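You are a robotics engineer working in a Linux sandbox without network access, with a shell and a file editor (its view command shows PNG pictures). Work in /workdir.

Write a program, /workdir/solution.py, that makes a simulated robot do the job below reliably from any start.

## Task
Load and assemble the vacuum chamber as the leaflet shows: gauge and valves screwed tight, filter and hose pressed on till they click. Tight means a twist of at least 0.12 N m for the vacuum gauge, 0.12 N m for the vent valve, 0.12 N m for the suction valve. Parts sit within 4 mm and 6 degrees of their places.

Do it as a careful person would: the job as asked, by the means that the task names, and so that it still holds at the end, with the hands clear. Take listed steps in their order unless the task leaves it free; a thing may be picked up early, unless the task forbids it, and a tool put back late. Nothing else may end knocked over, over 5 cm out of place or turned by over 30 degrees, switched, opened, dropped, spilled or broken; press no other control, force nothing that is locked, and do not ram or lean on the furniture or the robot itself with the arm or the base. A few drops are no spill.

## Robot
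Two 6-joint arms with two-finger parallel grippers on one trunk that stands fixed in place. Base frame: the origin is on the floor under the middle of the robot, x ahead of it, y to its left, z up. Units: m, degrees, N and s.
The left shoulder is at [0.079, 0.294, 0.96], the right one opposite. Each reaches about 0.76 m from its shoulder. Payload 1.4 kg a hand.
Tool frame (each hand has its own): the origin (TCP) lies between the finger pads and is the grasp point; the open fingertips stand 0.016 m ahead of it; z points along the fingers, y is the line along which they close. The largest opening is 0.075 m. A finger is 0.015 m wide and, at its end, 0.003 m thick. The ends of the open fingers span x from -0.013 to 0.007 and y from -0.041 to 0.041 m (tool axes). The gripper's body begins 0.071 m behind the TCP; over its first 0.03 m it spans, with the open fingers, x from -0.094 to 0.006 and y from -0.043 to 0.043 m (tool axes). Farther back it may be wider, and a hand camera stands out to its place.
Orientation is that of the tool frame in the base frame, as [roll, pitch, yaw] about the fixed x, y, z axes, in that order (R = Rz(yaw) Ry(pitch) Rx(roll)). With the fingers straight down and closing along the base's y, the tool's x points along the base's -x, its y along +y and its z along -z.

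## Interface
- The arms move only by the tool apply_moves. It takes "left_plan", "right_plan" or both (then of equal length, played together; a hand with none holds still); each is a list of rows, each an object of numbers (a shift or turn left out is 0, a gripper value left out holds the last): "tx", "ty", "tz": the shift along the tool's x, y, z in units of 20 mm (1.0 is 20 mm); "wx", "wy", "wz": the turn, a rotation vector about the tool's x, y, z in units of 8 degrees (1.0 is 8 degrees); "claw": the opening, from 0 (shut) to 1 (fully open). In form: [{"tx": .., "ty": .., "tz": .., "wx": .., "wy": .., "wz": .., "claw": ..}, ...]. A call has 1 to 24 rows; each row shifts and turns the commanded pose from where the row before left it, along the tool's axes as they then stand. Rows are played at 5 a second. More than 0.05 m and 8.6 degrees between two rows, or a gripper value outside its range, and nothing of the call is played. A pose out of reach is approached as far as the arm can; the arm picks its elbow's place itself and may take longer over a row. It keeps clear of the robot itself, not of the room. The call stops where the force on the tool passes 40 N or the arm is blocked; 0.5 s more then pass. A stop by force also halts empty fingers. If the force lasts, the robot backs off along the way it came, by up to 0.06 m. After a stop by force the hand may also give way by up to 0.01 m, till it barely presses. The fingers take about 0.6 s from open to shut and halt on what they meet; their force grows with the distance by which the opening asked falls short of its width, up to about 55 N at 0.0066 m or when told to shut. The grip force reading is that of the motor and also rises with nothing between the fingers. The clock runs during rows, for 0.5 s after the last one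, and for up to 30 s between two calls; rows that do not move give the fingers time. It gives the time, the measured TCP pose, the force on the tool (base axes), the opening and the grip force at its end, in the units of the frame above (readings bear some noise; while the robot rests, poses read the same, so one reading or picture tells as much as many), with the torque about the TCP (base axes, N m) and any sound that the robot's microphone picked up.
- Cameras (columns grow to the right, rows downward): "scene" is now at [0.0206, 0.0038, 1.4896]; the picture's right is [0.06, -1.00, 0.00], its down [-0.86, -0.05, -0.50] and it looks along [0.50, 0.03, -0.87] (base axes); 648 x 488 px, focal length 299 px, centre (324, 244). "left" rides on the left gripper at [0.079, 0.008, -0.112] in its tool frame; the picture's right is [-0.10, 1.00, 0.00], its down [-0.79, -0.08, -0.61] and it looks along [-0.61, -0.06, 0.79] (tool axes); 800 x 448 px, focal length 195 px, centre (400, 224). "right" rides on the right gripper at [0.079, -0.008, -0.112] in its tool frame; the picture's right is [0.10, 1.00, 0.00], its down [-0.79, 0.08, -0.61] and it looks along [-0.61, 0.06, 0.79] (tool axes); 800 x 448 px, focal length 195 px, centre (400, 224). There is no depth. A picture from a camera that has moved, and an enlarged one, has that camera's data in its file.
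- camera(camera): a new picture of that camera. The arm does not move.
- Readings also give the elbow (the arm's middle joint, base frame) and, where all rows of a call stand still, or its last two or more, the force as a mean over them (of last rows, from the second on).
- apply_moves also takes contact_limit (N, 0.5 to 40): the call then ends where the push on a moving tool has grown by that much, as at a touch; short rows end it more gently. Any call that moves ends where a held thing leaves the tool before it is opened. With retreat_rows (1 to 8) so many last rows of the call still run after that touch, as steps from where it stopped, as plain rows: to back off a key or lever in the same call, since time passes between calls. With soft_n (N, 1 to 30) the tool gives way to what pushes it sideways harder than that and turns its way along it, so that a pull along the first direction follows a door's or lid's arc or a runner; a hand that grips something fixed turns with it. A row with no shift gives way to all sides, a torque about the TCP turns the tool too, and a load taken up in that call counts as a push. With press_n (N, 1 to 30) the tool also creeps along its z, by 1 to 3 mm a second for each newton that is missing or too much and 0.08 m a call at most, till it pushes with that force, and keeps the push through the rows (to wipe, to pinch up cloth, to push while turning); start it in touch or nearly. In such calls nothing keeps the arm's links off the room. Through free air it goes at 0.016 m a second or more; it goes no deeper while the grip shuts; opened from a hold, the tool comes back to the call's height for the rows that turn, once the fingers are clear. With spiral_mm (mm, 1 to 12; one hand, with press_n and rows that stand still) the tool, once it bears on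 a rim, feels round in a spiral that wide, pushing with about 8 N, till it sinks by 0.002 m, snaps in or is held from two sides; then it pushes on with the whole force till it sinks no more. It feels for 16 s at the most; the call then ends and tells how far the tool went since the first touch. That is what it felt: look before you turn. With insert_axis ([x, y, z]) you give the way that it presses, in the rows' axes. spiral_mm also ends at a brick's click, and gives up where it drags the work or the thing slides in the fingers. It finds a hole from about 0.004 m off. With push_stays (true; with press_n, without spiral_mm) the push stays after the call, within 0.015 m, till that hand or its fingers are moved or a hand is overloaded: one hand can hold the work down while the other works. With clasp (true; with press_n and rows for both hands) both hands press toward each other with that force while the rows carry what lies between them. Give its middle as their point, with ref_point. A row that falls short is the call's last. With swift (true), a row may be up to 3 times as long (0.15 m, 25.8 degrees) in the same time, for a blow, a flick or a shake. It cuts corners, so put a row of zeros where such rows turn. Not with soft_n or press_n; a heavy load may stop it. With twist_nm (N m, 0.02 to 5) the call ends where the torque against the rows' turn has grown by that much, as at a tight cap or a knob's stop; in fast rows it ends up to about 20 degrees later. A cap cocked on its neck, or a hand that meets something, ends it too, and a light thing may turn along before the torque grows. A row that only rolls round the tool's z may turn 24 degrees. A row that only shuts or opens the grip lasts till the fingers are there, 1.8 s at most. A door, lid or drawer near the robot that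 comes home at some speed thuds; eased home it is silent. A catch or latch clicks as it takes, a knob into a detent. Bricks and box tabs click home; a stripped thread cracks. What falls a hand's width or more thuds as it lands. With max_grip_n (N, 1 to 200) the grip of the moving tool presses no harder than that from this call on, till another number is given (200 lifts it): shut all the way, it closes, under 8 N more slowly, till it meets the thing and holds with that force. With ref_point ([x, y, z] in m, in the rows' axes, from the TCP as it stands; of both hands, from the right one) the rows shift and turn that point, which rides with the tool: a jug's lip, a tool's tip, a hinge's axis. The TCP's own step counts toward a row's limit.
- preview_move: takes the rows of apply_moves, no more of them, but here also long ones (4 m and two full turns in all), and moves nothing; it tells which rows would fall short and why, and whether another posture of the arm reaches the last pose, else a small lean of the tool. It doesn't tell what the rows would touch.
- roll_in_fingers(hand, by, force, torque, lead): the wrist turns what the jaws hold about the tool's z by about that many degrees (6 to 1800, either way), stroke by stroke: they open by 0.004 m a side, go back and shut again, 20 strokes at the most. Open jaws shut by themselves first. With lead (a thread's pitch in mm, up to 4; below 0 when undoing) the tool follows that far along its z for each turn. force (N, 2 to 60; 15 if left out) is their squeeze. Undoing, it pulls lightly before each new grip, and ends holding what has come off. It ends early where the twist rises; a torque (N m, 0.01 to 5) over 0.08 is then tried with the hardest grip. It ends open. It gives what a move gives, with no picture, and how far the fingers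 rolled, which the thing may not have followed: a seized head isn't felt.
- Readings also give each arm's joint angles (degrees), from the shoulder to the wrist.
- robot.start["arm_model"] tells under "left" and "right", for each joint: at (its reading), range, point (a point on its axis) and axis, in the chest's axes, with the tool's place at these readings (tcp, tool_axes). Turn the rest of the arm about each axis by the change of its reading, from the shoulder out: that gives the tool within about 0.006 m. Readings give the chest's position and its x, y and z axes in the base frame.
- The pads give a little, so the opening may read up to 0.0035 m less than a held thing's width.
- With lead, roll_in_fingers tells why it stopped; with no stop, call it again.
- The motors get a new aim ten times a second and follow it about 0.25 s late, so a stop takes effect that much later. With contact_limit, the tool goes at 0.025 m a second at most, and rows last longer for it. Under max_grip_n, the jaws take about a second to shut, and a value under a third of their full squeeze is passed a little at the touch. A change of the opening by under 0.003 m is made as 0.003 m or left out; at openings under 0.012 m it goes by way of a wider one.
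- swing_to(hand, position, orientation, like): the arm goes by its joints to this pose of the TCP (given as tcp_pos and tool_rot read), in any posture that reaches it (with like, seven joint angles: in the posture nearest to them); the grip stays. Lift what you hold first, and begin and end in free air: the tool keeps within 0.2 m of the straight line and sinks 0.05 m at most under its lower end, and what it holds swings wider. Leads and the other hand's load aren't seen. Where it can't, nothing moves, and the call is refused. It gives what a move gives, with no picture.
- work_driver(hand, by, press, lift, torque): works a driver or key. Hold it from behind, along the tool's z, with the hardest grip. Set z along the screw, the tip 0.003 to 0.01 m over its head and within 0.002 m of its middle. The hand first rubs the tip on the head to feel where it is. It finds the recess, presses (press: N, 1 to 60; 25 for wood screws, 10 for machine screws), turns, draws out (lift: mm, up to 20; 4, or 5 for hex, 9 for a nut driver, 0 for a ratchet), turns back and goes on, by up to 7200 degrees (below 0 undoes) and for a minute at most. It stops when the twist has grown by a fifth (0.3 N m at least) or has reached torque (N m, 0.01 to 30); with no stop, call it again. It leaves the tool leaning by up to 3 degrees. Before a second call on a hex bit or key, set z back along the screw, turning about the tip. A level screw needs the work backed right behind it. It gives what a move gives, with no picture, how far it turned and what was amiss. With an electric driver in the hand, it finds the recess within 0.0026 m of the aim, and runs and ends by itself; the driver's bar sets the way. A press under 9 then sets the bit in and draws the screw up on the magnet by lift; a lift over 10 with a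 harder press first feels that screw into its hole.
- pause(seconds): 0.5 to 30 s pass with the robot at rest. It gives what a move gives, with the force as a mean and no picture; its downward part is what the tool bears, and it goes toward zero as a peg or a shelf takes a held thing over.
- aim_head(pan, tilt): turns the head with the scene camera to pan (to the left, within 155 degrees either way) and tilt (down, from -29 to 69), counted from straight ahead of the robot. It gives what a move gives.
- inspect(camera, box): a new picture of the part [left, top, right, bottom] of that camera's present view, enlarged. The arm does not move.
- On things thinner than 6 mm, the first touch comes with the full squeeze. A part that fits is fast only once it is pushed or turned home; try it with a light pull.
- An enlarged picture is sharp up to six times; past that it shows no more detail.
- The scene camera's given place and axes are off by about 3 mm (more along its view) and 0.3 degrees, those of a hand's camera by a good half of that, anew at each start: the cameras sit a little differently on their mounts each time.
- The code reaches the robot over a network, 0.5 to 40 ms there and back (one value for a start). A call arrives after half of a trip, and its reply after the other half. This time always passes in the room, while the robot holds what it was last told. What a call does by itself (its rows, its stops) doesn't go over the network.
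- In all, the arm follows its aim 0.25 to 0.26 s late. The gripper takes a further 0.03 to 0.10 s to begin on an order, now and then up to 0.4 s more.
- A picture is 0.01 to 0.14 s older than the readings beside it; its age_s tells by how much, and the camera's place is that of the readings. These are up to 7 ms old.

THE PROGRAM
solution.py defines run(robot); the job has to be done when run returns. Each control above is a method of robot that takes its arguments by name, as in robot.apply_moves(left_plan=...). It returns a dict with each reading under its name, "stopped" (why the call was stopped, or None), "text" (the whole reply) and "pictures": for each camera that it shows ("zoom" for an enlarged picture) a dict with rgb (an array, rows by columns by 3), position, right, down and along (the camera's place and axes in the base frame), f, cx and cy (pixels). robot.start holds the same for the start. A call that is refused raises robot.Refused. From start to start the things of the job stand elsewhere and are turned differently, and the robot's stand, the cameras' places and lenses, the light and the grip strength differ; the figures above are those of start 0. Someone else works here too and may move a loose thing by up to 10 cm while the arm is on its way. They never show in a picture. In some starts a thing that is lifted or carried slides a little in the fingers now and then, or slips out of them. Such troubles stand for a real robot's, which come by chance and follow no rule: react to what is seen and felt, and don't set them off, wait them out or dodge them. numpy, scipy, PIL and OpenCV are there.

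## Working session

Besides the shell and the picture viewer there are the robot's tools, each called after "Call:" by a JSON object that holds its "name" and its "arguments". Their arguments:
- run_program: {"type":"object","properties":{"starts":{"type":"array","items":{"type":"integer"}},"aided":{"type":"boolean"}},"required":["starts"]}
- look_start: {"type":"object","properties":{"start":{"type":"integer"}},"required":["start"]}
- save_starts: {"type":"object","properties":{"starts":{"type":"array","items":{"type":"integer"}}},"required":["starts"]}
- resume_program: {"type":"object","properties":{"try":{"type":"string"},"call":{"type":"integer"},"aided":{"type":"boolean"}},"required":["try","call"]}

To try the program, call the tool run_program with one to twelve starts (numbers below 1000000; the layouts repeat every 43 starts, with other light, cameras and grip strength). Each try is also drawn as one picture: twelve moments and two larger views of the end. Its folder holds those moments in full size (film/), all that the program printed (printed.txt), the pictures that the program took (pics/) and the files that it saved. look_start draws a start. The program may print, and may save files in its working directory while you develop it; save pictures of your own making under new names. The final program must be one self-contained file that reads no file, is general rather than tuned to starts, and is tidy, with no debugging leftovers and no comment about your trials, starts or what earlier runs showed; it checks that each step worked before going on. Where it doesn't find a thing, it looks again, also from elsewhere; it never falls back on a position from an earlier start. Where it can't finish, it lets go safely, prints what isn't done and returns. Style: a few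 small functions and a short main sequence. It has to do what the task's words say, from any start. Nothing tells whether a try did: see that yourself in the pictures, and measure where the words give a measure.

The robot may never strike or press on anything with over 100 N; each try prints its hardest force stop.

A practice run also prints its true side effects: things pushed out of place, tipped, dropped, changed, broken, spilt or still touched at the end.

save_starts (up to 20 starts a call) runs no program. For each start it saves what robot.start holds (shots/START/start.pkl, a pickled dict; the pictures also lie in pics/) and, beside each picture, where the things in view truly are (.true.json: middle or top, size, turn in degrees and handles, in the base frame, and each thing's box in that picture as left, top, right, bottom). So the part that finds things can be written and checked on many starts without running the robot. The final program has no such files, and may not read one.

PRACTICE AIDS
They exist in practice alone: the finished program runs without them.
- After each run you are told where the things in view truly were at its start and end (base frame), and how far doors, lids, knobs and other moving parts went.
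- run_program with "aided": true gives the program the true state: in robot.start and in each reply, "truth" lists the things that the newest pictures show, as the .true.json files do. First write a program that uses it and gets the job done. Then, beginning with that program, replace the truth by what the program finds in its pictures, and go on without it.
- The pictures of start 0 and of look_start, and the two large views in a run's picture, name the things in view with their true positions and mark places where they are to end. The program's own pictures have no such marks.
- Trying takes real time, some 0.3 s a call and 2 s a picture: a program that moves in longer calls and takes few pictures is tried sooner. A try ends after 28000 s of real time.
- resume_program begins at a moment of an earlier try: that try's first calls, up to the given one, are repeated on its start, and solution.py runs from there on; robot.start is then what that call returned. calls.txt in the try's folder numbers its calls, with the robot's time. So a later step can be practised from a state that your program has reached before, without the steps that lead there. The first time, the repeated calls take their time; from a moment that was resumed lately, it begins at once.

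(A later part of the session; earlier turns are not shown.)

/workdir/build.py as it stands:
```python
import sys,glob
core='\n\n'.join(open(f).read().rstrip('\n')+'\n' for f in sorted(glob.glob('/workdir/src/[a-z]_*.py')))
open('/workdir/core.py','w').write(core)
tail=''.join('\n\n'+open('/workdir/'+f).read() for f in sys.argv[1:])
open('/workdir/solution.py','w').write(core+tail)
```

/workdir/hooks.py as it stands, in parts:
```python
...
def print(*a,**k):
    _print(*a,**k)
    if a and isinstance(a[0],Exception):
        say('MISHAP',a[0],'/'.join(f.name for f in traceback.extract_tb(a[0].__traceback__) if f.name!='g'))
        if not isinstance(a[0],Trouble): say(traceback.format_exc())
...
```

```bash
cd /workdir && cat x5.py && python build.py hooks.py x5.py && python -c "import solution; print('ok')" && wc -l solution.py && cat hooks.py && ls runs | tail -20
```

```text
MAXT=7; CAP=1900
ok
2308 solution.py
import sys, time, os, traceback, pickle, glob; sys.path.insert(0,'/workdir/src')
import dev
LOG=None; R=None; B=None; PICS=[]; DEPTH=[0,0]; TAKEN=[]; CASES=("inspect_part","inspect_load","inspect_chamber","sits")
def say(*a):
    global LOG
    if LOG is None: LOG=open('out.txt','a')
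    print('[%d %ds]'%(R.n,R.t)+' '*DEPTH[0],*a,file=LOG,flush=True)
def mm(v): return (np.asarray(v)*1000).round(1)
TRUE={'pot':'chamber pot','carrier':'cup carrier','first cup':'silicone cup','second cup':'silicone cup','gasket':'rim gasket','lid':'chamber lid','gauge':'vacuum gauge','filter':'air filter','coupler':'hose coupler','holder':'fittings holder'}
def true_of(part,T=None):
    L=[t for t in (T or R.truth) if t['name']==TRUE.get(part.name,part.name)]
    return min(L,key=lambda t:length(t['centre']-part.middle) if part.T is not None else 0) if L else None
def mid(p): return carry(p.T,[*p.pivot[:2],p.pivot[2]])
def err(part):
    t=true_of(part); return 'none' if not t or part.T is None else '%s tilt %.0f/%.0f'%(mm(mid(part)-t['centre']),angle(part.axis,UP),t['tilt'])
def txt(r): return ' | '.join(l for l in r['text'].split('\n') if not l.startswith(('left_','right_','chest','head','left joints','right joints','time_s')))
def pose_txt(arm,T): return '%s %s pitch %.0f yaw %.0f'%(arm.hand,mm(T[:3,3]).round(),np.degrees(np.arctan2(-T[2,0],-T[2,2])),wrap(bearing(T[:3,1])-90))
_look=Arm.look
def look(self,points=None):
    p=_look(self,points); PICS.append(p); del PICS[:-3]; TAKEN.append((cv2.imencode('.png',np.uint8(p.rgb),[16,1])[1],p.f,p.centre,p.camera.T)); return p
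Arm.look=look
def overlay(tag,parts):
    p=PICS[-1]; blockers=B.blockers(); os_=[Outline(p,b,blockers) for b in parts if b.T is not None]
    name='f%04d_%s.jpg'%(R.n,tag.replace(' ','_')); cv2.imwrite(name,dev.draw(p,os_,gain=min(2.5,110/np.median(p.rgb))),[1,75])
    return '%s %s'%(name,[round(agreement(p,b,blockers),2) for b in parts if b.T is not None])
def traced(name,after=None,quiet=False):
    f=globals()[name]
    def g(*a,**k):
        t=time.process_time(); names=[getattr(x,'name',getattr(x,'hand','')) for x in a if hasattr(x,'name') or hasattr(x,'hand')]
        if not quiet: say('>',name,*names)
        DEPTH[0]+=1; r=None; case=name in CASES and snapshot((B,a,k,R.truth)); n0=R.n; del TAKEN[:len(TAKEN)*(not DEPTH[1])]; DEPTH[1]+=bool(case)
        try:
            r=f(*a,**k); return r
        except Trouble as e: say('TROUBLE in',name,e); raise
        finally:
            DEPTH[0]-=1; DEPTH[1]-=bool(case)
            if case and not DEPTH[1]: pickle.dump((name,case,TAKEN[:],R.truth),open('case_%04d_%s.pkl'%(R.n,name),'wb'))
            if after:
                try: say('<',name,*names,after(r,*a,**k))
                except Exception as e: say('<',name,'?',repr(e)[:60])
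    globals()[name]=g
traced('inspect_part',lambda r,b,a,p:(overlay('part_'+p.name,[p]),err(p)),True)
traced('inspect_load',lambda r,b,a:(overlay('load_'+a.load.name,[a.load]),err(a.load),'w %.1f'%(1000*a.width)),True)
traced('inspect_chamber',lambda r,b,a,p,*k:(overlay('base_'+p.name,[p]+[o for o in b.chamber() if o is not p]),err(p),'yaw %.1f/%s'%(bearing(p.T[:3,0]),(true_of(p) or {}).get('yaw')),a.load and 'rel %s'%mm(carry(inv(p.T),a.load.p))),True)
def true_rel(a,lid):
    t,l=true_of(a.load),true_of(lid)
    return mm(turn(UP,-bearing(lid.T[:3,0]))@(np.array(t['centre'])-l['centre'])+[0,0,0.0205-a.load.pivot[2]]-stud_of(a.load,0)[:3,3])
traced('inspect_place',lambda r,b,a,p,*k:a.load.name in STUDS and 'foot %s true %s'%(mm(carry(inv(p.T@stud_of(a.load,0)),a.load.p)),true_rel(a,p)),True)
traced('sits',lambda r,b,a,p,base,off,*k:(r,overlay('sits_'+p.name,[p]),err(p),mm((inv(base.T@off)@p.T)[:3,3])),True)
traced('approach',lambda r,*a:'%s cost %.1f open %.0f hold %s -> %s'%(pose_txt(r[0].arm,r[0].part.T@r[0].pose),r[0].cost,1000*r[0].opening,mm(r[0].pose[:3,3]),pose_txt(r[0].arm,r[1]@r[0].pose)))
traced('survey',lambda r,b:' '.join('%s %s'%(p.name[:4],'---' if p.T is None else int(length(mm(flat(p.middle-true_of(p)['centre'])))) if true_of(p) else '?') for p in b.parts.values() if not p.base),True)
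traced('search',lambda r,b,pic,ps,*h:' '.join('%s %.2f %s'%(p.name,p.score,err(p)) for p in ps) if len(ps)==1 else '',True)
traced('calibrate',lambda r,b,a:(a.errors[:6].round(1),mm(a.errors[6:9])),True)
traced('best_stroke',lambda r,*a:(pose_txt(r[0],r[1]),r[2]),True)
traced('wind',lambda r,arm,s,sw,loose:('at %.0f +%.0f'%(0.86*1080-loose,r[0]),r[1],'w %.1f'%(1000*arm.width),' '.join(STEPS[-8:]),STEPS.clear()),True)
for n in ('pick','lay_down','line_up','draw_out','lift_hose_off','stand_on','take_hold','tighten','clear_hands','put_back','shift_aside','move_roughly','push_home','look_from','true_up','start_thread','lead_hose_away','draw_pot_off'):
    if n in globals(): traced(n)
STEPS=[]
_swing=swing
def swing(arm,T,first,last,press=0.0,**o):
    r=_swing(arm,T,first,last,press,**o)
    if press==STEADY: STEPS.append('%.1f%s/%.2f'%(wrap(bearing(T[:3,1])-bearing(arm.tool[:3,1])-last),'!'*bool(r),arm.reply[arm.hand+'_moment'][2]))
    return r
_line=Arm.line
def line(self,goal,step=0.015,press=0.0,**o):
    r=_line(self,goal,step,press,**o)
    if sys._getframe(1).f_code.co_name=='push_home': say('press',press,'off',mm(self.tool[:3,3]-goal[:3,3]),'deg %.1f'%gap(self.tool,goal)[1],'F',self.reply[self.hand+'_wrist_force'],'w %.1f'%(1000*self.width),r)
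    return r
Arm.line=line
_note=Arm.note
def note(self,reply):
    _note(self,reply)
    odd=[l for l in reply.get('text','').split('\n') if l and not l.startswith(('left_','right_','chest','head','left joints','right joints','time_s'))]
    if R and R.n and odd: say('TEXT',' | '.join(odd)[:160])
    if R and R.t>globals().get('CAP',2000): say('CAP'); raise Stop
Arm.note=note
class Saver(pickle.Pickler):
    def persistent_id(s,o):
        if o is R: return 'robot'
        if isinstance(o,type) and globals().get(o.__name__) is o and o.__module__==Bench.__module__: return o.__name__
class Light(Saver):
    def persistent_id(s,o):
        if isinstance(o,np.ndarray) and o.ndim==3 and o.size>1e5: return 'BIG'
        return Saver.persistent_id(s,o)
BIG=None
def snapshot(x):
    import io
    f=io.BytesIO(); Light(f).dump(x); return f.getvalue()
class Loader(pickle.Unpickler):
    def persistent_load(s,n): return R if n=='robot' else globals()[n]
def save_state(tag):
    for a in B.arms: a.reply={k:v for k,v in a.reply.items() if k!='pictures'}
    Saver(open('state_%d.pkl'%R.n,'wb')).dump((B,tag)); say('STATE',R.n,tag)
def saving(step):
    def g(bench,part):
        save_state(part.name); step(bench,part); say('DONE',part.name)
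    g.__name__=step.__name__; return g
class Stop(BaseException): pass
_print=print
def print(*a,**k):
    _print(*a,**k)
    if a and isinstance(a[0],Exception):
        say('MISHAP',a[0],'/'.join(f.name for f in traceback.extract_tb(a[0].__traceback__) if f.name!='g'))
        if not isinstance(a[0],Trouble): say(traceback.format_exc())
_Bench=Bench.__init__
def _init(self,robot):
    cv2.setNumThreads(1)
    global B
    B=self; _Bench(self,robot)
Bench.__init__=_init
_do_stage=do_stage
TROUBLES=[0]
_clear=clear_hands
def clear_hands(bench):
    TROUBLES[0]+=1
    if TROUBLES[0]>globals().get('MAXT',3): raise Stop
    _clear(bench)
_attempt=attempt
def attempt(bench,step,part):
    save_state(part.name); _attempt(bench,step,part); say('FWD' if step is bring_forward else 'DONE',part.name,'cpu',round(time.process_time()))
_run=run
def final_truth():
    T=R.camera(camera='scene').get('truth') or []; pot=[t for t in T if t['name']=='chamber pot']
    for t in T:
        if t['name'] in TRUE.values() or 'valve' in t['name']: say('END',t['name'],mm(np.array(t['centre'])-(pot[0]['centre'] if pot else 0)),t['yaw'],t['tilt'])
def load_state(path,call):
    global B
    import io
    f=glob.glob('/workdir/runs/%s/state_%d.pkl'%(path,call))
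    if f: B,tag=Loader(open(f[0],'rb')).load()
    else: B,tag=Loader(io.BytesIO(pickle.load(open(glob.glob('/workdir/runs/%s/case_%04d_*.pkl'%(path,call+1))[0],'rb'))[1])).load()[0],None
    now=R.pause(seconds=0.5)
    for a in B.arms: a.note(now)
    class Fake: start=dict(now,pictures={h:dict(rgb=np.zeros((64,64,3)),f=1,cx=0,cy=0,right=[1,0,0],down=[0,1,0],along=[0,0,1],position=[0,0,0]) for h in SIDE})
    new=Bench.__new__(Bench); _Bench(new,Fake); B.trunk=new.trunk
    for k,v in vars(new).items(): vars(B).setdefault(k,v)
    for a,n in zip(B.arms,new.arms):
        for k,v in vars(n).items(): vars(a).setdefault(k,v)
    for n,p in new.parts.items():
        for k,v in vars(p).items():
            if k in ('holds','squeeze','hover','spare','marks','rests','spins') or k not in vars(B.parts[n]): setattr(B.parts[n],k,v)
    return B,tag
def go_on(bench,tag):
    undone=[n for _,names in STAGES for n in names]; undone=undone[undone.index(tag):]
    for step,names in STAGES:
        names=[n for n in names if n in undone]
        if names:
            if tag not in names and step in (screw_on,fit_gasket): survey(bench)
            do_stage(bench,step,names,undone)
    park(bench)
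def run(robot):
    global R
    R=dev.Log(robot); t=time.process_time()
    try:
        if 'RESUME' in globals():
            state=load_state(*RESUME); globals().get('resumed',go_on)(*state)
        else: _run(R)
    except Stop: pass
    except Exception: say(traceback.format_exc()); print(traceback.format_exc()[-500:])
    say('cpu',round(time.process_time()-t)); final_truth()
032_start8
033_start23
034_start13
034_start14
034_start20
034_start21
034_start25
034_start3
034_start5
034_start7
035_start1
035_start10
035_start15
035_start19
035_start2
035_start26
035_start31
035_start6
035_start64
036_start2
```

```bash
cd /workdir && cat src/i_job.py src/k_main.py
```

```text
# ---------------------------------------------------------------- taking and placing

GUESSES = [(None, False), (0, False), (None, True), *((side * tilt, True) for tilt in range(6, 31, 6) for side in (1, -1))]


def inspect_part(bench, arm, part):
    """Measures a loose part with the hand's camera."""
    picture = arm.look(part.middle + (part.hull - part.middle) * (1 + 0.02 / part.radius))
    blockers, before, middle = bench.blockers(part), part.T, part.middle
    score, T = settle(picture, part, blockers, 8, 10 if part.level else 180), part.T
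    for tilts in (part.rests, PROPPED * (not part.level)):
        if tilts and score < (0.45 if part.level else 0.65 if tilts is part.rests else 0.5):
            anew = try_at(picture, part, middle, 0.03, before[2, 3] if part.level else middle[2] - 0.014, blockers, tilts)
            score, T = (anew, part.T) if anew > score else (score, T)
    part.T, part.score = T if score > 0.33 else before, score
    if score <= 0.33:
        raise Trouble(f'the {part.name} is not where it was')


def squared(part, held):
    """How a part lies once the fingers have shut. The pads set a small one in their middle, and across or along their line of closing."""
    axis, middle = held[:3, 2], carry(held, part.pivot[2] * UP)
    R = align(axis, axis * ([1, 0, 1] if abs(axis[1]) < 0.7 else [0, 1, 0]))
    return held if part.level else frame(R, middle * [1, 0, 1] - R @ middle) @ held


def seek_load(picture, part, blockers):
    """Shifts a part in the hand, and rolls a small one, to where it lies best on the picture's edges."""
    start, found = part.T, []
    for spin in range(-40, 41, 8) if len(part.spins) > 1 and not part.level else [0]:
        part.T = spun(start, spin)
        shift, missed = best_shift(picture, [part], blockers, 0, 0.005)
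        found.append((missed + abs(spin) / 2000, shifted(part.T, shift)))
    part.T = min(found, key=lambda pair: pair[0])[1]


def fit_load(picture, arm, tilt, moved, blockers):
    """Fits the part in the hand to the picture: with a tilt, tipped by about that much; gives the evidence, and its pose."""
    part = arm.load
    part.T = arm.tool @ frame(turn([0, 1, 0], tilt or 0)) @ arm.held
    if moved:
        seek_load(picture, part, blockers)
    across = unit(np.cross(arm.tool[:3, 1] + 0.01 * arm.tool[:3, 0], part.axis))
    tipping = 5 if part.level else (0.1, 0.1 if tilt is None else 4)
    doubt = spread(tipping, 6 * (len(part.spins) > 1), 3, 3, np.c_[across, np.cross(part.axis, across), part.axis])
    fit(picture, part, doubt, blockers, (8, 4, 2, 1, 0.5) if part.level else (1.5, 1, 0.5))
    return Outline(picture.reduced(part.middle, 8000), part, blockers).evidence(), part.T


def inspect_load(bench, arm):
    """Measures how the part lies in the fingers: as before or, if that fits clearly better, slid or even tipped."""
    part, found = arm.load, []
    part.T = arm.tool @ arm.held
    picture, blockers = arm.look(part.middle + (part.hull - part.middle) * (1 + 0.006 / part.radius)), bench.blockers(part)
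    for tilt, moved in GUESSES[part.level:]:
        evidence, T = fit_load(picture, arm, tilt, moved, blockers)
        found.append((evidence - 0.002 * moved - (0 if tilt is None else 0.015 + 0.001 * abs(tilt)), evidence, T))
        _, evidence, part.T = max(found, key=lambda guess: guess[0])
        clear = agreement(picture, part, blockers)
        if (part.level or len(found) > 1) and (evidence > 0.8 * part.sharp or clear > (0.5 if part.level else 0.62)):
            break
    if clear < 0.3:
        part.T = arm.tool @ arm.held
        raise Trouble(f'the {part.name} has slid in the fingers')
    arm.held, part.sharp = inv(arm.tool) @ part.T, evidence


def inspect_chamber(bench, arm, base, doubt=0.004):
    """Measures the chamber, and most closely this part of it."""
    chamber, keyed = bench.chamber(), len(base.spins) > 1
    picture, blockers = arm.look(np.vstack([part.hull for part in chamber])), bench.blockers()
    shift, missed = best_shift(picture, chamber, blockers, (TABLE - bench.parts['pot'].p[2]) * (doubt > 0.003) / 2 * UP, doubt)
    if missed > 0.7:
        raise Trouble(f'the {base.name} is not where it was')
    bench.shift_chamber(shift)
    fit(picture, base, spread(0, 700 * doubt * keyed, 0.7, 0.4), blockers, (3, 1.5, 0.8) if keyed else (1, 0.7))


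def inspect_place(bench, arm, base, doubt=0.004):
    """Measures the part in the hand and the chamber; and for a fitting the lid once more, right where it is to go."""
    inspect_load(bench, arm)
    inspect_chamber(bench, arm, base, doubt)
    if arm.load.name in STUDS:
        stud = stud_of(arm.load, 0)[:3, 3]
        port = Body(base.T, [solid for solid in base.solids if length(flat(solid.corners.mean(0) - stud)) < 0.02])
        picture, blockers = arm.look(np.vstack([port.hull, arm.load.hull])), bench.blockers(*bench.chamber())
        fit(picture, port, spread(0, 0, 1.5, 1.5), blockers, (4, 2, 1, 0.5))
        bench.shift_chamber((port.p - base.p) * (agreement(picture, port, blockers) > 0.35))


def hover_over(grasp):
    """The tool's pose over a grasp, with the fingertips clear of the part."""
    T = grasp.part.T @ grasp.pose
    return shifted(T, UP * np.clip(grasp.part.hull[:, 2].max() + 0.026 - T[2, 3], 0.025, 0.05))


def hover(bench, grasp):
    park(bench, *(arm for arm in bench.arms if arm is not grasp.arm))
    travel(bench, grasp.arm, grasp.arm.raised(hover_over(grasp), 0.015), grasp.opening)


def approach(bench, part, choose):
    """Brings a hand over the part, till the grasp that is chosen after a close look is the one that it hovers over."""
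    for looks in range(5):
        if (move := choose(grasps(bench, part))) is None:
            raise OutOfReach(f'no hand can take the {part.name} toward its place')
        grasp, goal = move
        if looks and hovers(grasp.arm, part.T @ grasp.pose):
            return grasp, goal
        hover(bench, grasp)
        inspect_part(bench, grasp.arm, part)
    raise Trouble(f'no grasp on the {part.name} holds up to a close look')


def pick(bench, grasp, lift=HOVER):
    arm, part = grasp.arm, grasp.part
    for _ in range(3):
        arm.creep(hover_over(grasp), 0.0015)
        before = part.T
        inspect_part(bench, arm, part)
        if len(part.spins) > 1 and not part.level:
            grasp.pose = spun(np.eye(4), bearing((inv(part.T) @ before)[:3, 0])) @ grasp.pose
        if gap(part.T, before)[0] < 0.003:
            break
    stopped = arm.line(part.T @ grasp.pose, 0.005, opening=grasp.opening, contact_limit=12)
    if not stopped or gap(arm.tool, part.T @ grasp.pose)[0] < 0.004:
        arm.grip(0, part.squeeze)
    if abs(arm.width - grasp.width + 0.002) > 0.005:
        bench.misses.append(part.T @ grasp.pose)
        raise Trouble(f'the fingers missed the {part.name}')
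    arm.load, arm.held, part.origin, part.sharp = part, squared(part, inv(arm.tool) @ part.T), part.T, np.inf
    if arm.rise(lift) or arm.width < 0.005:
        raise Trouble(f'the {part.name} did not come up')
    inspect_load(bench, arm)


def let_go(arm, lift=HOVER):
    """Opens the fingers a little and takes them up and away."""
    if arm.load:
        arm.load.T, arm.load = arm.tool @ arm.held, None
    arm.lag = np.zeros(6)
    arm.relax()
    arm.grip(arm.width + 0.012)
    arm.rise(lift)


def from_above(options):
    return min(((grasp, None) for grasp in options), key=lambda move: move[0].cost + 5 * move[0].pose[2, 2], default=None)


def take_hold(bench, part):
    """Grips a part where it stands; gives the arm."""
    grasp, _ = approach(bench, part, from_above)
    pick(bench, grasp, 0)
    return grasp.arm


def lay_down(bench, arm, goal):
    travel(bench, arm, arm.raised(goal @ inv(arm.held), 0.035))
    inspect_load(bench, arm)
    arm.creep(shifted(goal, 0.012 * UP) @ inv(arm.held), 0.002)
    arm.line(shifted(goal, -0.003 * UP) @ inv(arm.held), 0.003)
    part = arm.load
    let_go(arm)
    part.T = goal


def move_roughly(bench, grasp, goal, lift=HOVER):
    """Grips something without a close look, and takes it to the goal."""
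    arm, part, down = grasp.arm, grasp.part, -0.002 * UP
    hover(bench, grasp)
    arm.creep(hover_over(grasp), 0.002)
    arm.line(shifted(part.T @ grasp.pose, down), 0.005, contact_limit=10)
    arm.grip(0, 20)
    if arm.width < 0.003:
        bench.misses.append(part.T @ grasp.pose)
        raise Trouble(f'the fingers missed the {part.name}')
    arm.load, arm.held, part.origin = part, inv(arm.tool) @ part.T, part.T
    arm.rise(lift)
    travel(bench, arm, arm.raised(goal @ inv(arm.held), lift))
    arm.line(shifted(goal @ inv(arm.held), -down), 0.005, contact_limit=10)
    let_go(arm)


def shift_aside(bench, part, spots, lift=HOVER):
    """Takes a small part anyhow, if need be by its hose, to one of these spots (each with a cost) where it can be gripped well."""
    here, hose = part.T, bench.hose.spaced(part.middle, 0.045, 0.25) if part.spare else []
    ends = [part.middle + share * part.pivot[2] * part.axis for share in (0, 0.7, -0.7)]
    options = next(filter(None, (snatches(bench, part, point) for point in [*ends, *hose])), [])
    goals = [(shifted(yawed(here, yaw), flat(spot - part.middle)), cost + abs(yaw) / 60)
             for spot, cost in spots if length(spot - part.middle) > 0.06 for yaw in range(-90, 91, 30)]
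    for _ in range(8):
        if (move := best_move(bench, options, goals)) is None:
            break
        part.T = move[1]
        onward, part.T = grasps(bench, part), here
        if len(onward) > 10:
            return move_roughly(bench, *move, lift)
        goals = [(goal, cost) for goal, cost in goals if length(goal[:3, 3] - move[1][:3, 3]) > 0.04]
    raise Trouble(f'no hand can get at the {part.name}')


def as_held(arm):
    return [Grasp(arm, arm.load, inv(arm.held), arm.width, arm.width, 0)]


def fetch(bench, part, goals):
    """Picks a part up, by way of other places if that is needed; gives the arm, and the goal that it can bring the part to."""
    def choose(options):
        return best_move(bench, options, goals) or by_stopover(bench, part, options, goals)

    for _ in range(4):
        grasp, _ = approach(bench, part, choose)
        pick(bench, grasp)
        arm = grasp.arm
        if (move := choose(as_held(arm))) is None:
            raise Trouble(f'the {part.name} cannot be set down as it is held')
        if any(move[1] is goal for goal, _ in goals):
            return arm, move[1]
        lay_down(bench, arm, move[1])
    raise Trouble(f'the {part.name} comes no nearer to its place')


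def bring(bench, part, base, offsets):
    """Fetches a part and holds it over one of these places on the base, each with a cost; gives the arm and the place. A wide part stays aside to clear the view."""
    arm, goal = fetch(bench, part, [(base.T @ offset, cost) for offset, cost in offsets])
    top = arm.raised(goal @ inv(arm.held), part.hover[0])
    asides = [shifted(top, 0.05 * heading(bearing(-top[:3, 0]) + way)) for way in (0, 50, -50, 100, -100) if part.radius > 0.07]
    travel(bench, arm, next((T for T in asides if crowding(arm, T, arm.width, bench.obstacles(part), 3) == 0), top))
    return arm, inv(base.T) @ goal


def holding_at(arm, place, height=0.0, spin=0.0):
    """The tool's pose that has the part in the hand so high over a place. A fitting keeps its turn, but for this spin."""
    place = place if arm.load.level else yawed(upright(arm.tool @ arm.held, place[:3, 3]), spin)
    return shifted(place, height * UP) @ inv(arm.held)


def line_up(bench, arm, base, offset):
    """Brings the part in the hand exactly over its place, at this offset from the base."""
    part = arm.load
    for k in range(5):
        inspect_place(bench, arm, base, 0.0015 if k else 0.004)
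        place = base.T @ offset
        if k and length(flat(part.p - place[:3, 3])) < 0.0007 + 0.0002 * k and angle(part.axis, UP) < 1.5:
            return
        last = holding_at(arm, place)
        if (q := arm.posture(last)) is None or clearance(*arm_balls(arm, q, last, arm.width), bench.obstacles(part)) < -0.004:
            raise Trouble(f'the {part.name} cannot be set down as it is held')
        arm.creep(holding_at(arm, place, part.hover[1]), 0.0008, arm.held[:3, 3])


def any_turn(offset):
    return [(spun(offset, spin), 0) for spin in range(0, 360, 10)]


def sits(bench, arm, part, base, offset, limits=(0.0035, 0.003, 3)):
    """Whether the hand's camera sees a part, which has been let go, in its place: no more aside, too high or tilted than the limits."""
    inspect_chamber(bench, arm, base)
    part.T = base.T @ offset
    picture, blockers = arm.look(part.hull), bench.blockers(part)
    for reaches in ((5, 2.5), (1.5, 0.8)):
        fit(picture, part, spread(3, 10 * (len(part.spins) > 1), 3, 3), blockers, reaches)
    if agreement(picture, part, blockers) < 0.25:
        raise Trouble(f'the {part.name} is not seen in its place')
    miss = inv(base.T @ offset) @ part.T
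    if np.greater([length(miss[:2, 3]), miss[2, 3], angle(miss[:3, 2], UP)], limits).any():
        return False
    part.T = base.T @ offset @ frame(turn(UP, bearing(miss[:3, 0])), flat(carry(miss, 1.5 * part.pivot[2] * UP)))
    return True


def seat(bench, part, base, offsets):
    """Sets a part into one of these places on the base."""
    for _ in range(3):
        arm, offset = bring(bench, part, base, offsets)
        line_up(bench, arm, base, offset)
        arm.line(holding_at(arm, base.T @ offset, -0.002), 0.004)
        let_go(arm, max(part.hover[0] - 0.02, HOVER))
        if sits(bench, arm, part, base, offset):
            part.base = base
            return
    raise Trouble(f'the {part.name} does not sit right')
# ---------------------------------------------------------------- the job

SCREWED, PRESSED = ['gauge', 'suction valve', 'vent valve'], ['filter', 'coupler']
STAGES = [(load_carrier, ['carrier']), (load_cup, ['first cup', 'second cup']), (bring_forward, [*SCREWED, 'filter']), (fit_gasket, ['gasket']),
          (bring_forward, ['coupler']), (close_lid, ['lid']), (screw_on, SCREWED), (press_on, PRESSED)]
PATIENCE_S = 2400


def put_back(bench, arm):
    """Sets the part in the hand down on a free spot or where it came from; with no way there, on what is under it."""
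    with suppress(Trouble):
        arm.rise(0.03)
        origin = [(arm.load.origin, 0)]
        move = best_move(bench, as_held(arm), stopovers(bench, arm.load, origin))
        travel(bench, arm, arm.raised((move[1] if move else arm.load.origin) @ inv(arm.held), 0.035))
    if arm.load:
        drop = carry(arm.tool @ arm.held, arm.load.corners)[:, 2].min() - TABLE + 0.003
        depths = takewhile(lambda depth: joint_room(arm.posture(shifted(arm.tool, -depth * UP))) > 0, np.arange(0, drop + 0.004, 0.004))
        arm.line(shifted(arm.tool, -max(depths, default=0) * UP), 0.004, contact_limit=8)


def clear_hands(bench):
    """Puts down what a hand still holds, unless it is on its place, and takes the hands away."""
    for arm in bench.arms:
        with suppress(Exception):
            if arm.load and arm.width > 0.004 and not arm.load.clicked and not arm.load.base:
                put_back(bench, arm)
        with suppress(Exception):
            if arm.load or arm.tool[2, 3] < TABLE + 0.2:
                let_go(arm, 0.06)
    for arm in bench.arms:
        with suppress(Exception):
            park(bench, arm)


def attempt(bench, step, part):
    pot, lid = bench.parts['pot'], bench.parts['lid']
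    look_for(bench, pot)
    if step in (screw_on, press_on) and not lid.base:
        attempt(bench, close_lid, lid)
    look_for(bench, part)
    try:
        step(bench, part)
    except OutOfReach:
        if not part.level and not part.base:
            shift_aside(bench, part, free_spots(bench, part, part.middle))
        raise


def do_stage(bench, step, names):
    """Does a step for each of its parts; after a mishap it looks at everything anew, and the part goes to the end of the line."""
    line, optional = list(names), step is bring_forward
    for _ in range(len(names) + (3 if optional else 5 + 4 * len(names))):
        try:
            attempt(bench, step, bench.parts[line[0]])
        except Exception as trouble:
            print(trouble)
            if max(arm.reply['time_s'] for arm in bench.arms) > PATIENCE_S:
                break
            line.append(line[0])
            clear_hands(bench)
            survey(bench)
        if not (line := line[1:]):
            return
    if not optional:
        raise Trouble('too many mishaps')
    clear_hands(bench)


def run(robot):
    bench = Bench(robot)
    try:
        robot.aim_head(pan=0, tilt=60)
        survey(bench)
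        for arm in bench.arms:
            calibrate(bench, arm)
        for step, names in STAGES:
            if 'gauge' in names:
                survey(bench)
            do_stage(bench, step, names)
    except Exception as trouble:
        undone = [name for name, part in bench.parts.items() if part.holds and name != 'pot' and not (part.base and (part.level or part.T is None))]
        print(f'{trouble}; not done: {", ".join(undone) or "squaring the lid"}')
    clear_hands(bench)
```

```bash
cd /workdir && cat src/j_steps.py
```

```text
# ---------------------------------------------------------------- the steps of the leaflet

FULL_THREAD = 3 * 360
STEADY = 6
STANDING, SEATED, ON_NIPPLE, CLICKED = 25.5, 20.7, 69.5, 62.4


def under_hose(bench, middle, radius):
    return int((np.linalg.norm(bench.hose.points[:, :2] - middle[:2], axis=1) < radius).sum())


def draw_out(bench, part):
    """Draws a flat part out from under the hose."""
    obstacles, goals = bench.obstacles(part, bench.table, bench.hose), []
    for way, distance in product(range(0, 360, 15), np.arange(0.06, 0.25, 0.03)):
        stations = [shifted(part.T, heading(way) * step) for step in np.linspace(0.02, distance, 6)]
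        on_bench = bench.area.find_simplex(stations[-1][:2, 3]) >= 0
        if on_bench and min(clearance(carry(T, part.skin), 0, obstacles) for T in stations) > 0.004:
            crossed = sum(under_hose(bench, T[:3, 3], 0.09) for T in stations) * distance
            goals.append((stations[-1], crossed / 100 + under_hose(bench, stations[-1][:3, 3], 0.115) / 20 + 4 * distance))

    grasp, goal = approach(bench, part, lambda options: best_move(bench, options, goals))
    pick(bench, grasp, 0.006)
    arm = grasp.arm
    arm.line(shifted(goal, 0.006 * UP) @ inv(arm.held), 0.008)
    arm.line(shifted(goal, -0.002 * UP) @ inv(arm.held), 0.003)
    let_go(arm)


def lift_hose_off(bench, part):
    """Takes the hose by a piece beside a part, and lays it down farther off."""
    away, end = heading(70 * np.sign(part.p[1] - bench.parts['pot'].p[1])), bench.parts['coupler']
    inmost = bench.hose.points[bench.hose.tree.query(part.p)[1]]
    piece = Part('hose', [Round('blue', (-4, 4), 4)], [], rests=(90,))
    for point in bench.hose.spaced(inmost, 0, 0.12) if end.T is None or (end.p - part.p) @ away > 0 or length(end.p - part.p) > 0.2 else ():
        piece.T = frame(p=flat(point) + (TABLE + 0.004) * UP)
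        goals = [(shifted(piece.T, away * (far - (point - part.p) @ away)), abs(far - 0.14) * 20) for far in (0.12, 0.14, 0.16)]
        if move := best_move(bench, snatches(bench, piece, piece.p), goals):
            return move_roughly(bench, *move, 0.05 if length(flat(inmost - part.p)) > 0.06 else 0.11)
    raise OutOfReach(f'no hand can take the hose off the {part.name}')


def lead_hose_away(bench, part):
    """Takes the hose by its end, and lays that down beyond a part, as seen from the pot."""
    coupler, pump, side = bench.parts['coupler'], bench.parts['pump'], np.sign(part.p[1] - bench.parts['pot'].p[1])
    look_for(bench, coupler)
    spots = [np.array([x, part.p[1] + side * far, TABLE]) for x in np.arange(0.3, 0.55, 0.04) for far in (0.17, 0.2, 0.23)]
    spots = [spot for spot in spots if clearance(spot[None], 0, bench.known(coupler)) > 0.035 and (pump.T is None or length(spot - pump.p) < 0.52)]
    shift_aside(bench, coupler, [(spot, 10 * spot[0] - 10 * abs(spot[1] - part.p[1])) for spot in spots], 0.2)


def uncover(bench, part, means):
    """Frees a part from the hose: by this means or, if that fails or the coupler lies in the part, by leading the hose away."""
    coupler, radius = bench.parts['coupler'], part.corners[:, 0].max()
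    for k in range(4):
        caught = coupler.T is not None and length(flat(coupler.middle - part.p)) < radius + 0.005
        if not caught and under_hose(bench, part.p, radius - 0.004) < 10:
            return
        try:
            (lead_hose_away if caught or k == 2 else means)(bench, part)
        except OutOfReach:
            lead_hose_away(bench, part)
        survey(bench)
        look_for(bench, part)


def load_carrier(bench, carrier):
    uncover(bench, carrier, lift_hose_off)
    seat(bench, carrier, bench.parts['pot'], [(spun(at(0, 0, 6), spin), 0) for spin in (0, 180)])


def load_cup(bench, cup):
    carrier = bench.parts['carrier']
    free = [ring for ring in (at(42.1, 0, 3.8), at(-42.1, 0, 3.8))
            if not any(part.base is carrier and gap(part.T, carrier.T @ ring)[0] < 0.03 for part in bench.known())]
    seat(bench, cup, carrier, [offset for ring in free for offset in any_turn(ring)])


def draw_pot_off(bench, part):
    """Draws the pot four centimetres, by its rim, if that lets a hand get at a part behind it."""
    pot, moves, others = bench.parts['pot'], [], bench.obstacles(*bench.chamber(), bench.table, bench.hose)
    options = grasps(bench, pot)
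    for way in map(heading, range(90, 271, 45)):
        in_line = [grasp for grasp in options if abs(way @ unit(flat(carry(pot.T, grasp.pose[:3, 3]) - pot.p))) > 0.9]
        bench.shift_chamber(0.04 * way)
        if clearance(carry(pot.T, pot.skin), 0, others) > 0.008 and (move := best_move(bench, in_line, [(pot.T, 0)])):
            moves.append((len(grasps(bench, part)), move[0], way))
        bench.shift_chamber(-0.04 * way)
    count, grasp, way = max(moves, key=lambda move: move[0], default=(0, None, None))
    if count > len(grasps(bench, part)):
        arm, pot.origin = grasp.arm, pot.T
        hover(bench, grasp)
        inspect_chamber(bench, arm, pot)
        arm.creep(hover_over(grasp), 0.002)
        arm.line(pot.T @ grasp.pose, 0.005)
        arm.grip(0, 40)
        before = arm.tool
        arm.line(shifted(before, 0.04 * way), 0.003)
        bench.shift_chamber(flat(arm.tool[:3, 3] - before[:3, 3]))
        let_go(arm, 0.06)
        inspect_chamber(bench, arm, pot)


def bring_forward(bench, part):
    """Moves a fitting to a stopover while that can be done, if the closed chamber would be in the way of taking it."""
    pot = bench.parts['pot']
    closed = [Body(pot.T, [Round('grey', (74, 100), 87), Round('grey', (100, 150), 72)])]
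    if length(flat(part.middle - pot.p)) > 0.2:
        return
    options = grasps(bench, part)
    if len(options) < 3 and pot.origin is None and not bench.parts['gasket'].base:
        draw_pot_off(bench, part)
    if sum(crowding(grasp.arm, part.T @ grasp.pose, grasp.opening, closed) < np.inf for grasp in options) < 4:
        goals = [(pot.T @ at(0, 0, 83) @ offset, cost) for offset, cost in any_turn(stud_of(part, STANDING))]
        grasp, goal = approach(bench, part, lambda options: by_stopover(bench, part, options, goals))
        pick(bench, grasp)
        lay_down(bench, grasp.arm, goal)


def fit_gasket(bench, gasket):
    uncover(bench, gasket, draw_out)
    seat(bench, gasket, bench.parts['pot'], any_turn(at(0, 0, 74.5)))


def close_lid(bench, lid):
    gasket, pot = bench.parts['gasket'], bench.parts['pot']
    seat(bench, lid, gasket, [(spun(at(0, 0, 8.5), bearing(pot.T[:3, 0]) - bearing(gasket.T[:3, 0])), 0)])


def stud_of(part, height):
    return at(*PORTS[STUDS[part.name]][:2], height)


def swing(arm, T, first, last, press=0.0, **options):
    """Turns the tool about the vertical, from so many degrees clockwise of the pose T to so many."""
    angles = np.linspace(first, last, int(abs(last - first) / 7.8) + 2)
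    return arm.play(arm.aims_along([yawed(T, -a) for a in angles], press), **options)


def swivel(bench, arm, place, degrees):
    """Turns the fitting in the hand on its place, bearing down lightly, by so many degrees or as many as there is room for."""
    turns = [holding_at(arm, place, 0, spin) for spin in np.linspace(0, degrees, 8)]
    poses = takewhile(lambda T: crowding(arm, T, arm.width, bench.obstacles(arm.load), 2) < 1, turns)
    arm.play(arm.aims_along([arm.tool, *poses], 3))
    arm.relax()


def stand_on(bench, arm, lid, offset):
    """Stands the fitting in the hand on its stud or nipple. The turn that helps it down is to the left, so that no thread catches yet."""
    part = arm.load
    for k in range(4):
        line_up(bench, arm, lid, offset)
        above = arm.raised(arm.tool, 0.012)
        arm.line(holding_at(arm, lid.T @ offset, -0.002), 0.002)
        swivel(bench, arm, lid.T @ offset, part.swivel)
        if part.clicked:
            return
        inspect_place(bench, arm, lid)
        miss = carry(inv(lid.T @ offset), part.p)
        if length(miss[:2]) < 0.006 and miss[2] < 0.0008 * (k + 1) and angle(part.axis, UP) < 7:
            return
        arm.rise(0.02)
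        arm.line(above)
    raise Trouble(f'the {part.name} does not find its place on the lid')


def wind(arm, start, sweep, loose):
    """One stroke: in one go as far as the fitting is surely loose, then by steps. Gives the turn, and whether the fitting came to a stand."""
    def gone():
        return (bearing(start[:3, 1]) - bearing(arm.tool[:3, 1]) + 30) % 360 - 30

    arm.line(start, press=STEADY)
    if loose > 10 and swing(arm, start, 0, min(loose, sweep), STEADY, twist_nm=0.45):
        arm.line(yawed(start, -gone()), press=STEADY)
    while (before := gone()) < sweep - 4:
        swing(arm, start, before, before + 5, STEADY)
        if gone() - before < 2.3:
            return gone(), True
    return gone(), False


def stands(bench, arm, part, height, slack):
    """Whether a fitting is seen on its stud, no more than slack (m) over this height."""
    lid = bench.parts['lid']
    part.T = lid.T @ stud_of(part, height)
    spin_to_fit(arm.look(part.hull), part, bench.blockers(part))
    with suppress(Trouble):
        return sits(bench, arm, part, lid, inv(lid.T) @ part.T, (0.006, slack, 7))


def tighten(bench, part, lid):
    """Screws a fitting down, stroke by stroke, till it holds against the wrist; gives the arm, whose hand is then over it."""
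    def start(spin=0):
        return yawed(shifted(first, (lid.T @ stud)[:3, 3] - planned), spin)

    stud, opening = stud_of(part, 23), (part.holds[0][2] + 20) / 1000
    planned = (lid.T @ stud)[:3, 3]
    arm, first, sweep = best_stroke(bench, part, planned)
    gone = sweep / 2
    park(bench, *(other for other in bench.arms if other is not arm))
    travel(bench, arm, arm.raised(start(-gone), 0.05), opening)
    inspect_chamber(bench, arm, lid)
    arm.creep(arm.raised(start(-gone), 0.04), 0.0015)
    arm.line(start(-gone), 0.006)
    for _ in range(6 * 360 // sweep):
        swing(arm, start(), gone, 0)
        inspect_chamber(bench, arm, lid)
        arm.nudge_to(start())
        arm.grip(0, 45)
        if arm.width < 0.015:
            part.base = None
            raise Trouble(f'the {part.name} has left its stud')
        gone, halted = wind(arm, start(), sweep, 0.86 * FULL_THREAD - part.turned)
        part.turned += gone
        arm.relax()
        arm.grip(opening)
        if halted and (part.turned > 0.8 * FULL_THREAD or gone < 5):
            swing(arm, start(), gone, sweep / 2)
            arm.rise(0.05)
            return arm
    part.base = None
    raise Trouble(f'the {part.name} does not get tight')


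def true_up(bench, lid):
    """Turns the lid back by its knob if it has crept round."""
    def askew():
        return wrap(bearing(lid.T[:3, 0]) - bearing(bench.parts['pot'].T[:3, 0]))

    if abs(askew()) > 3.5 and grasps(bench, lid):
        arm = take_hold(bench, lid)
        for _ in range(4):
            if abs(askew()) > 1.2:
                arm.line(yawed(lid.T, -askew() - 2 * np.sign(askew())) @ inv(arm.held))
                arm.relax()
                inspect_load(bench, arm)
        let_go(arm, 0.06)
        lid.T = frame(turn(UP, bearing(lid.T[:3, 0])), carry(lid.base.T, 0.0085 * UP))
        inspect_chamber(bench, arm, lid)


def make_fast(bench, arm, part, height):
    """Notes how a fitting on its seat is turned; from then on it is a piece of the lid."""
    lid = bench.parts['lid']
    part.T = lid.T @ spun(stud_of(part, height), bearing((inv(lid.T) @ part.T)[:3, 0]))
    if len(part.spins) > 1:
        spin_to_fit(arm.look(part.hull), part, bench.blockers(part))
    lid.absorb(part)


def start_thread(bench, part, lid):
    """Stands a fitting on its stud, and turns it just so far that the thread has caught."""
    arm, offset = bring(bench, part, lid, any_turn(stud_of(part, STANDING)))
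    stand_on(bench, arm, lid, offset)
    part.base, part.turned = lid, 0
    swivel(bench, arm, lid.T @ offset, -40)
    let_go(arm)
    if not stands(bench, arm, part, STANDING, 0.007):
        part.base = None
        raise Trouble(f'the {part.name} is not seen on its stud')


def on_its_stud(bench, part, lid):
    """Whether a fitting stands on its stud already; to pull it off might lift the lid."""
    if length(part.middle - carry(lid.T @ stud_of(part, STANDING), part.pivot)) < 0.05:
        with suppress(OutOfReach):
            approach(bench, part, from_above)
    miss = carry(inv(lid.T @ stud_of(part, STANDING)), part.p)
    return angle(part.axis, UP) < 15 and length(miss * [1, 1, 0.5]) < 0.012 and part.turned < 1.5 * FULL_THREAD


def screw_on(bench, part):
    lid = bench.parts['lid']
    if not part.base and not on_its_stud(bench, part, lid):
        start_thread(bench, part, lid)
    if part.T is not None:
        part.base = lid
        for _ in range(2):
            arm = tighten(bench, part, lid)
            if seated := stands(bench, arm, part, SEATED, 0.004):
                break
        if not seated and part.turned < 0.8 * FULL_THREAD:
            raise Trouble(f'the {part.name} is not down on its seat')
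        make_fast(bench, arm, part, SEATED)
    true_up(bench, lid)


def push_home(arm, lid):
    """Presses the fitting in the hand down, harder and harder; tells whether it has clicked."""
    part, home = arm.load, holding_at(arm, lid.T @ stud_of(arm.load, CLICKED))
    for press in range(3, 28, 4):
        if part.clicked or arm.line(home, 0.003, press) or length(flat(arm.tool[:3, 3] - home[:3, 3])) > 0.007 or gap(arm.tool, home)[1] > 6:
            break
    arm.relax()
    return part.clicked


def press_on(bench, part):
    lid = bench.parts['lid']
    if not part.clicked:
        offsets = [(offset, abs(wrap(bearing(offset[:3, 0]) - 110)) / 60 if part.spare else 0) for offset, _ in any_turn(stud_of(part, ON_NIPPLE))]
        arm, offset = bring(bench, part, lid, offsets)
        for k in range(4):
            stand_on(bench, arm, lid, offset)
            if k == 2 and not part.clicked:
                let_go(arm)
                arm = take_hold(bench, part)
            if push_home(arm, lid):
                break
            arm.rise(0.025)
        else:
            raise Trouble(f'the {part.name} does not click home')
        part.base = lid
        let_go(arm, 0.09)
        make_fast(bench, arm, part, CLICKED)
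    true_up(bench, lid)
```

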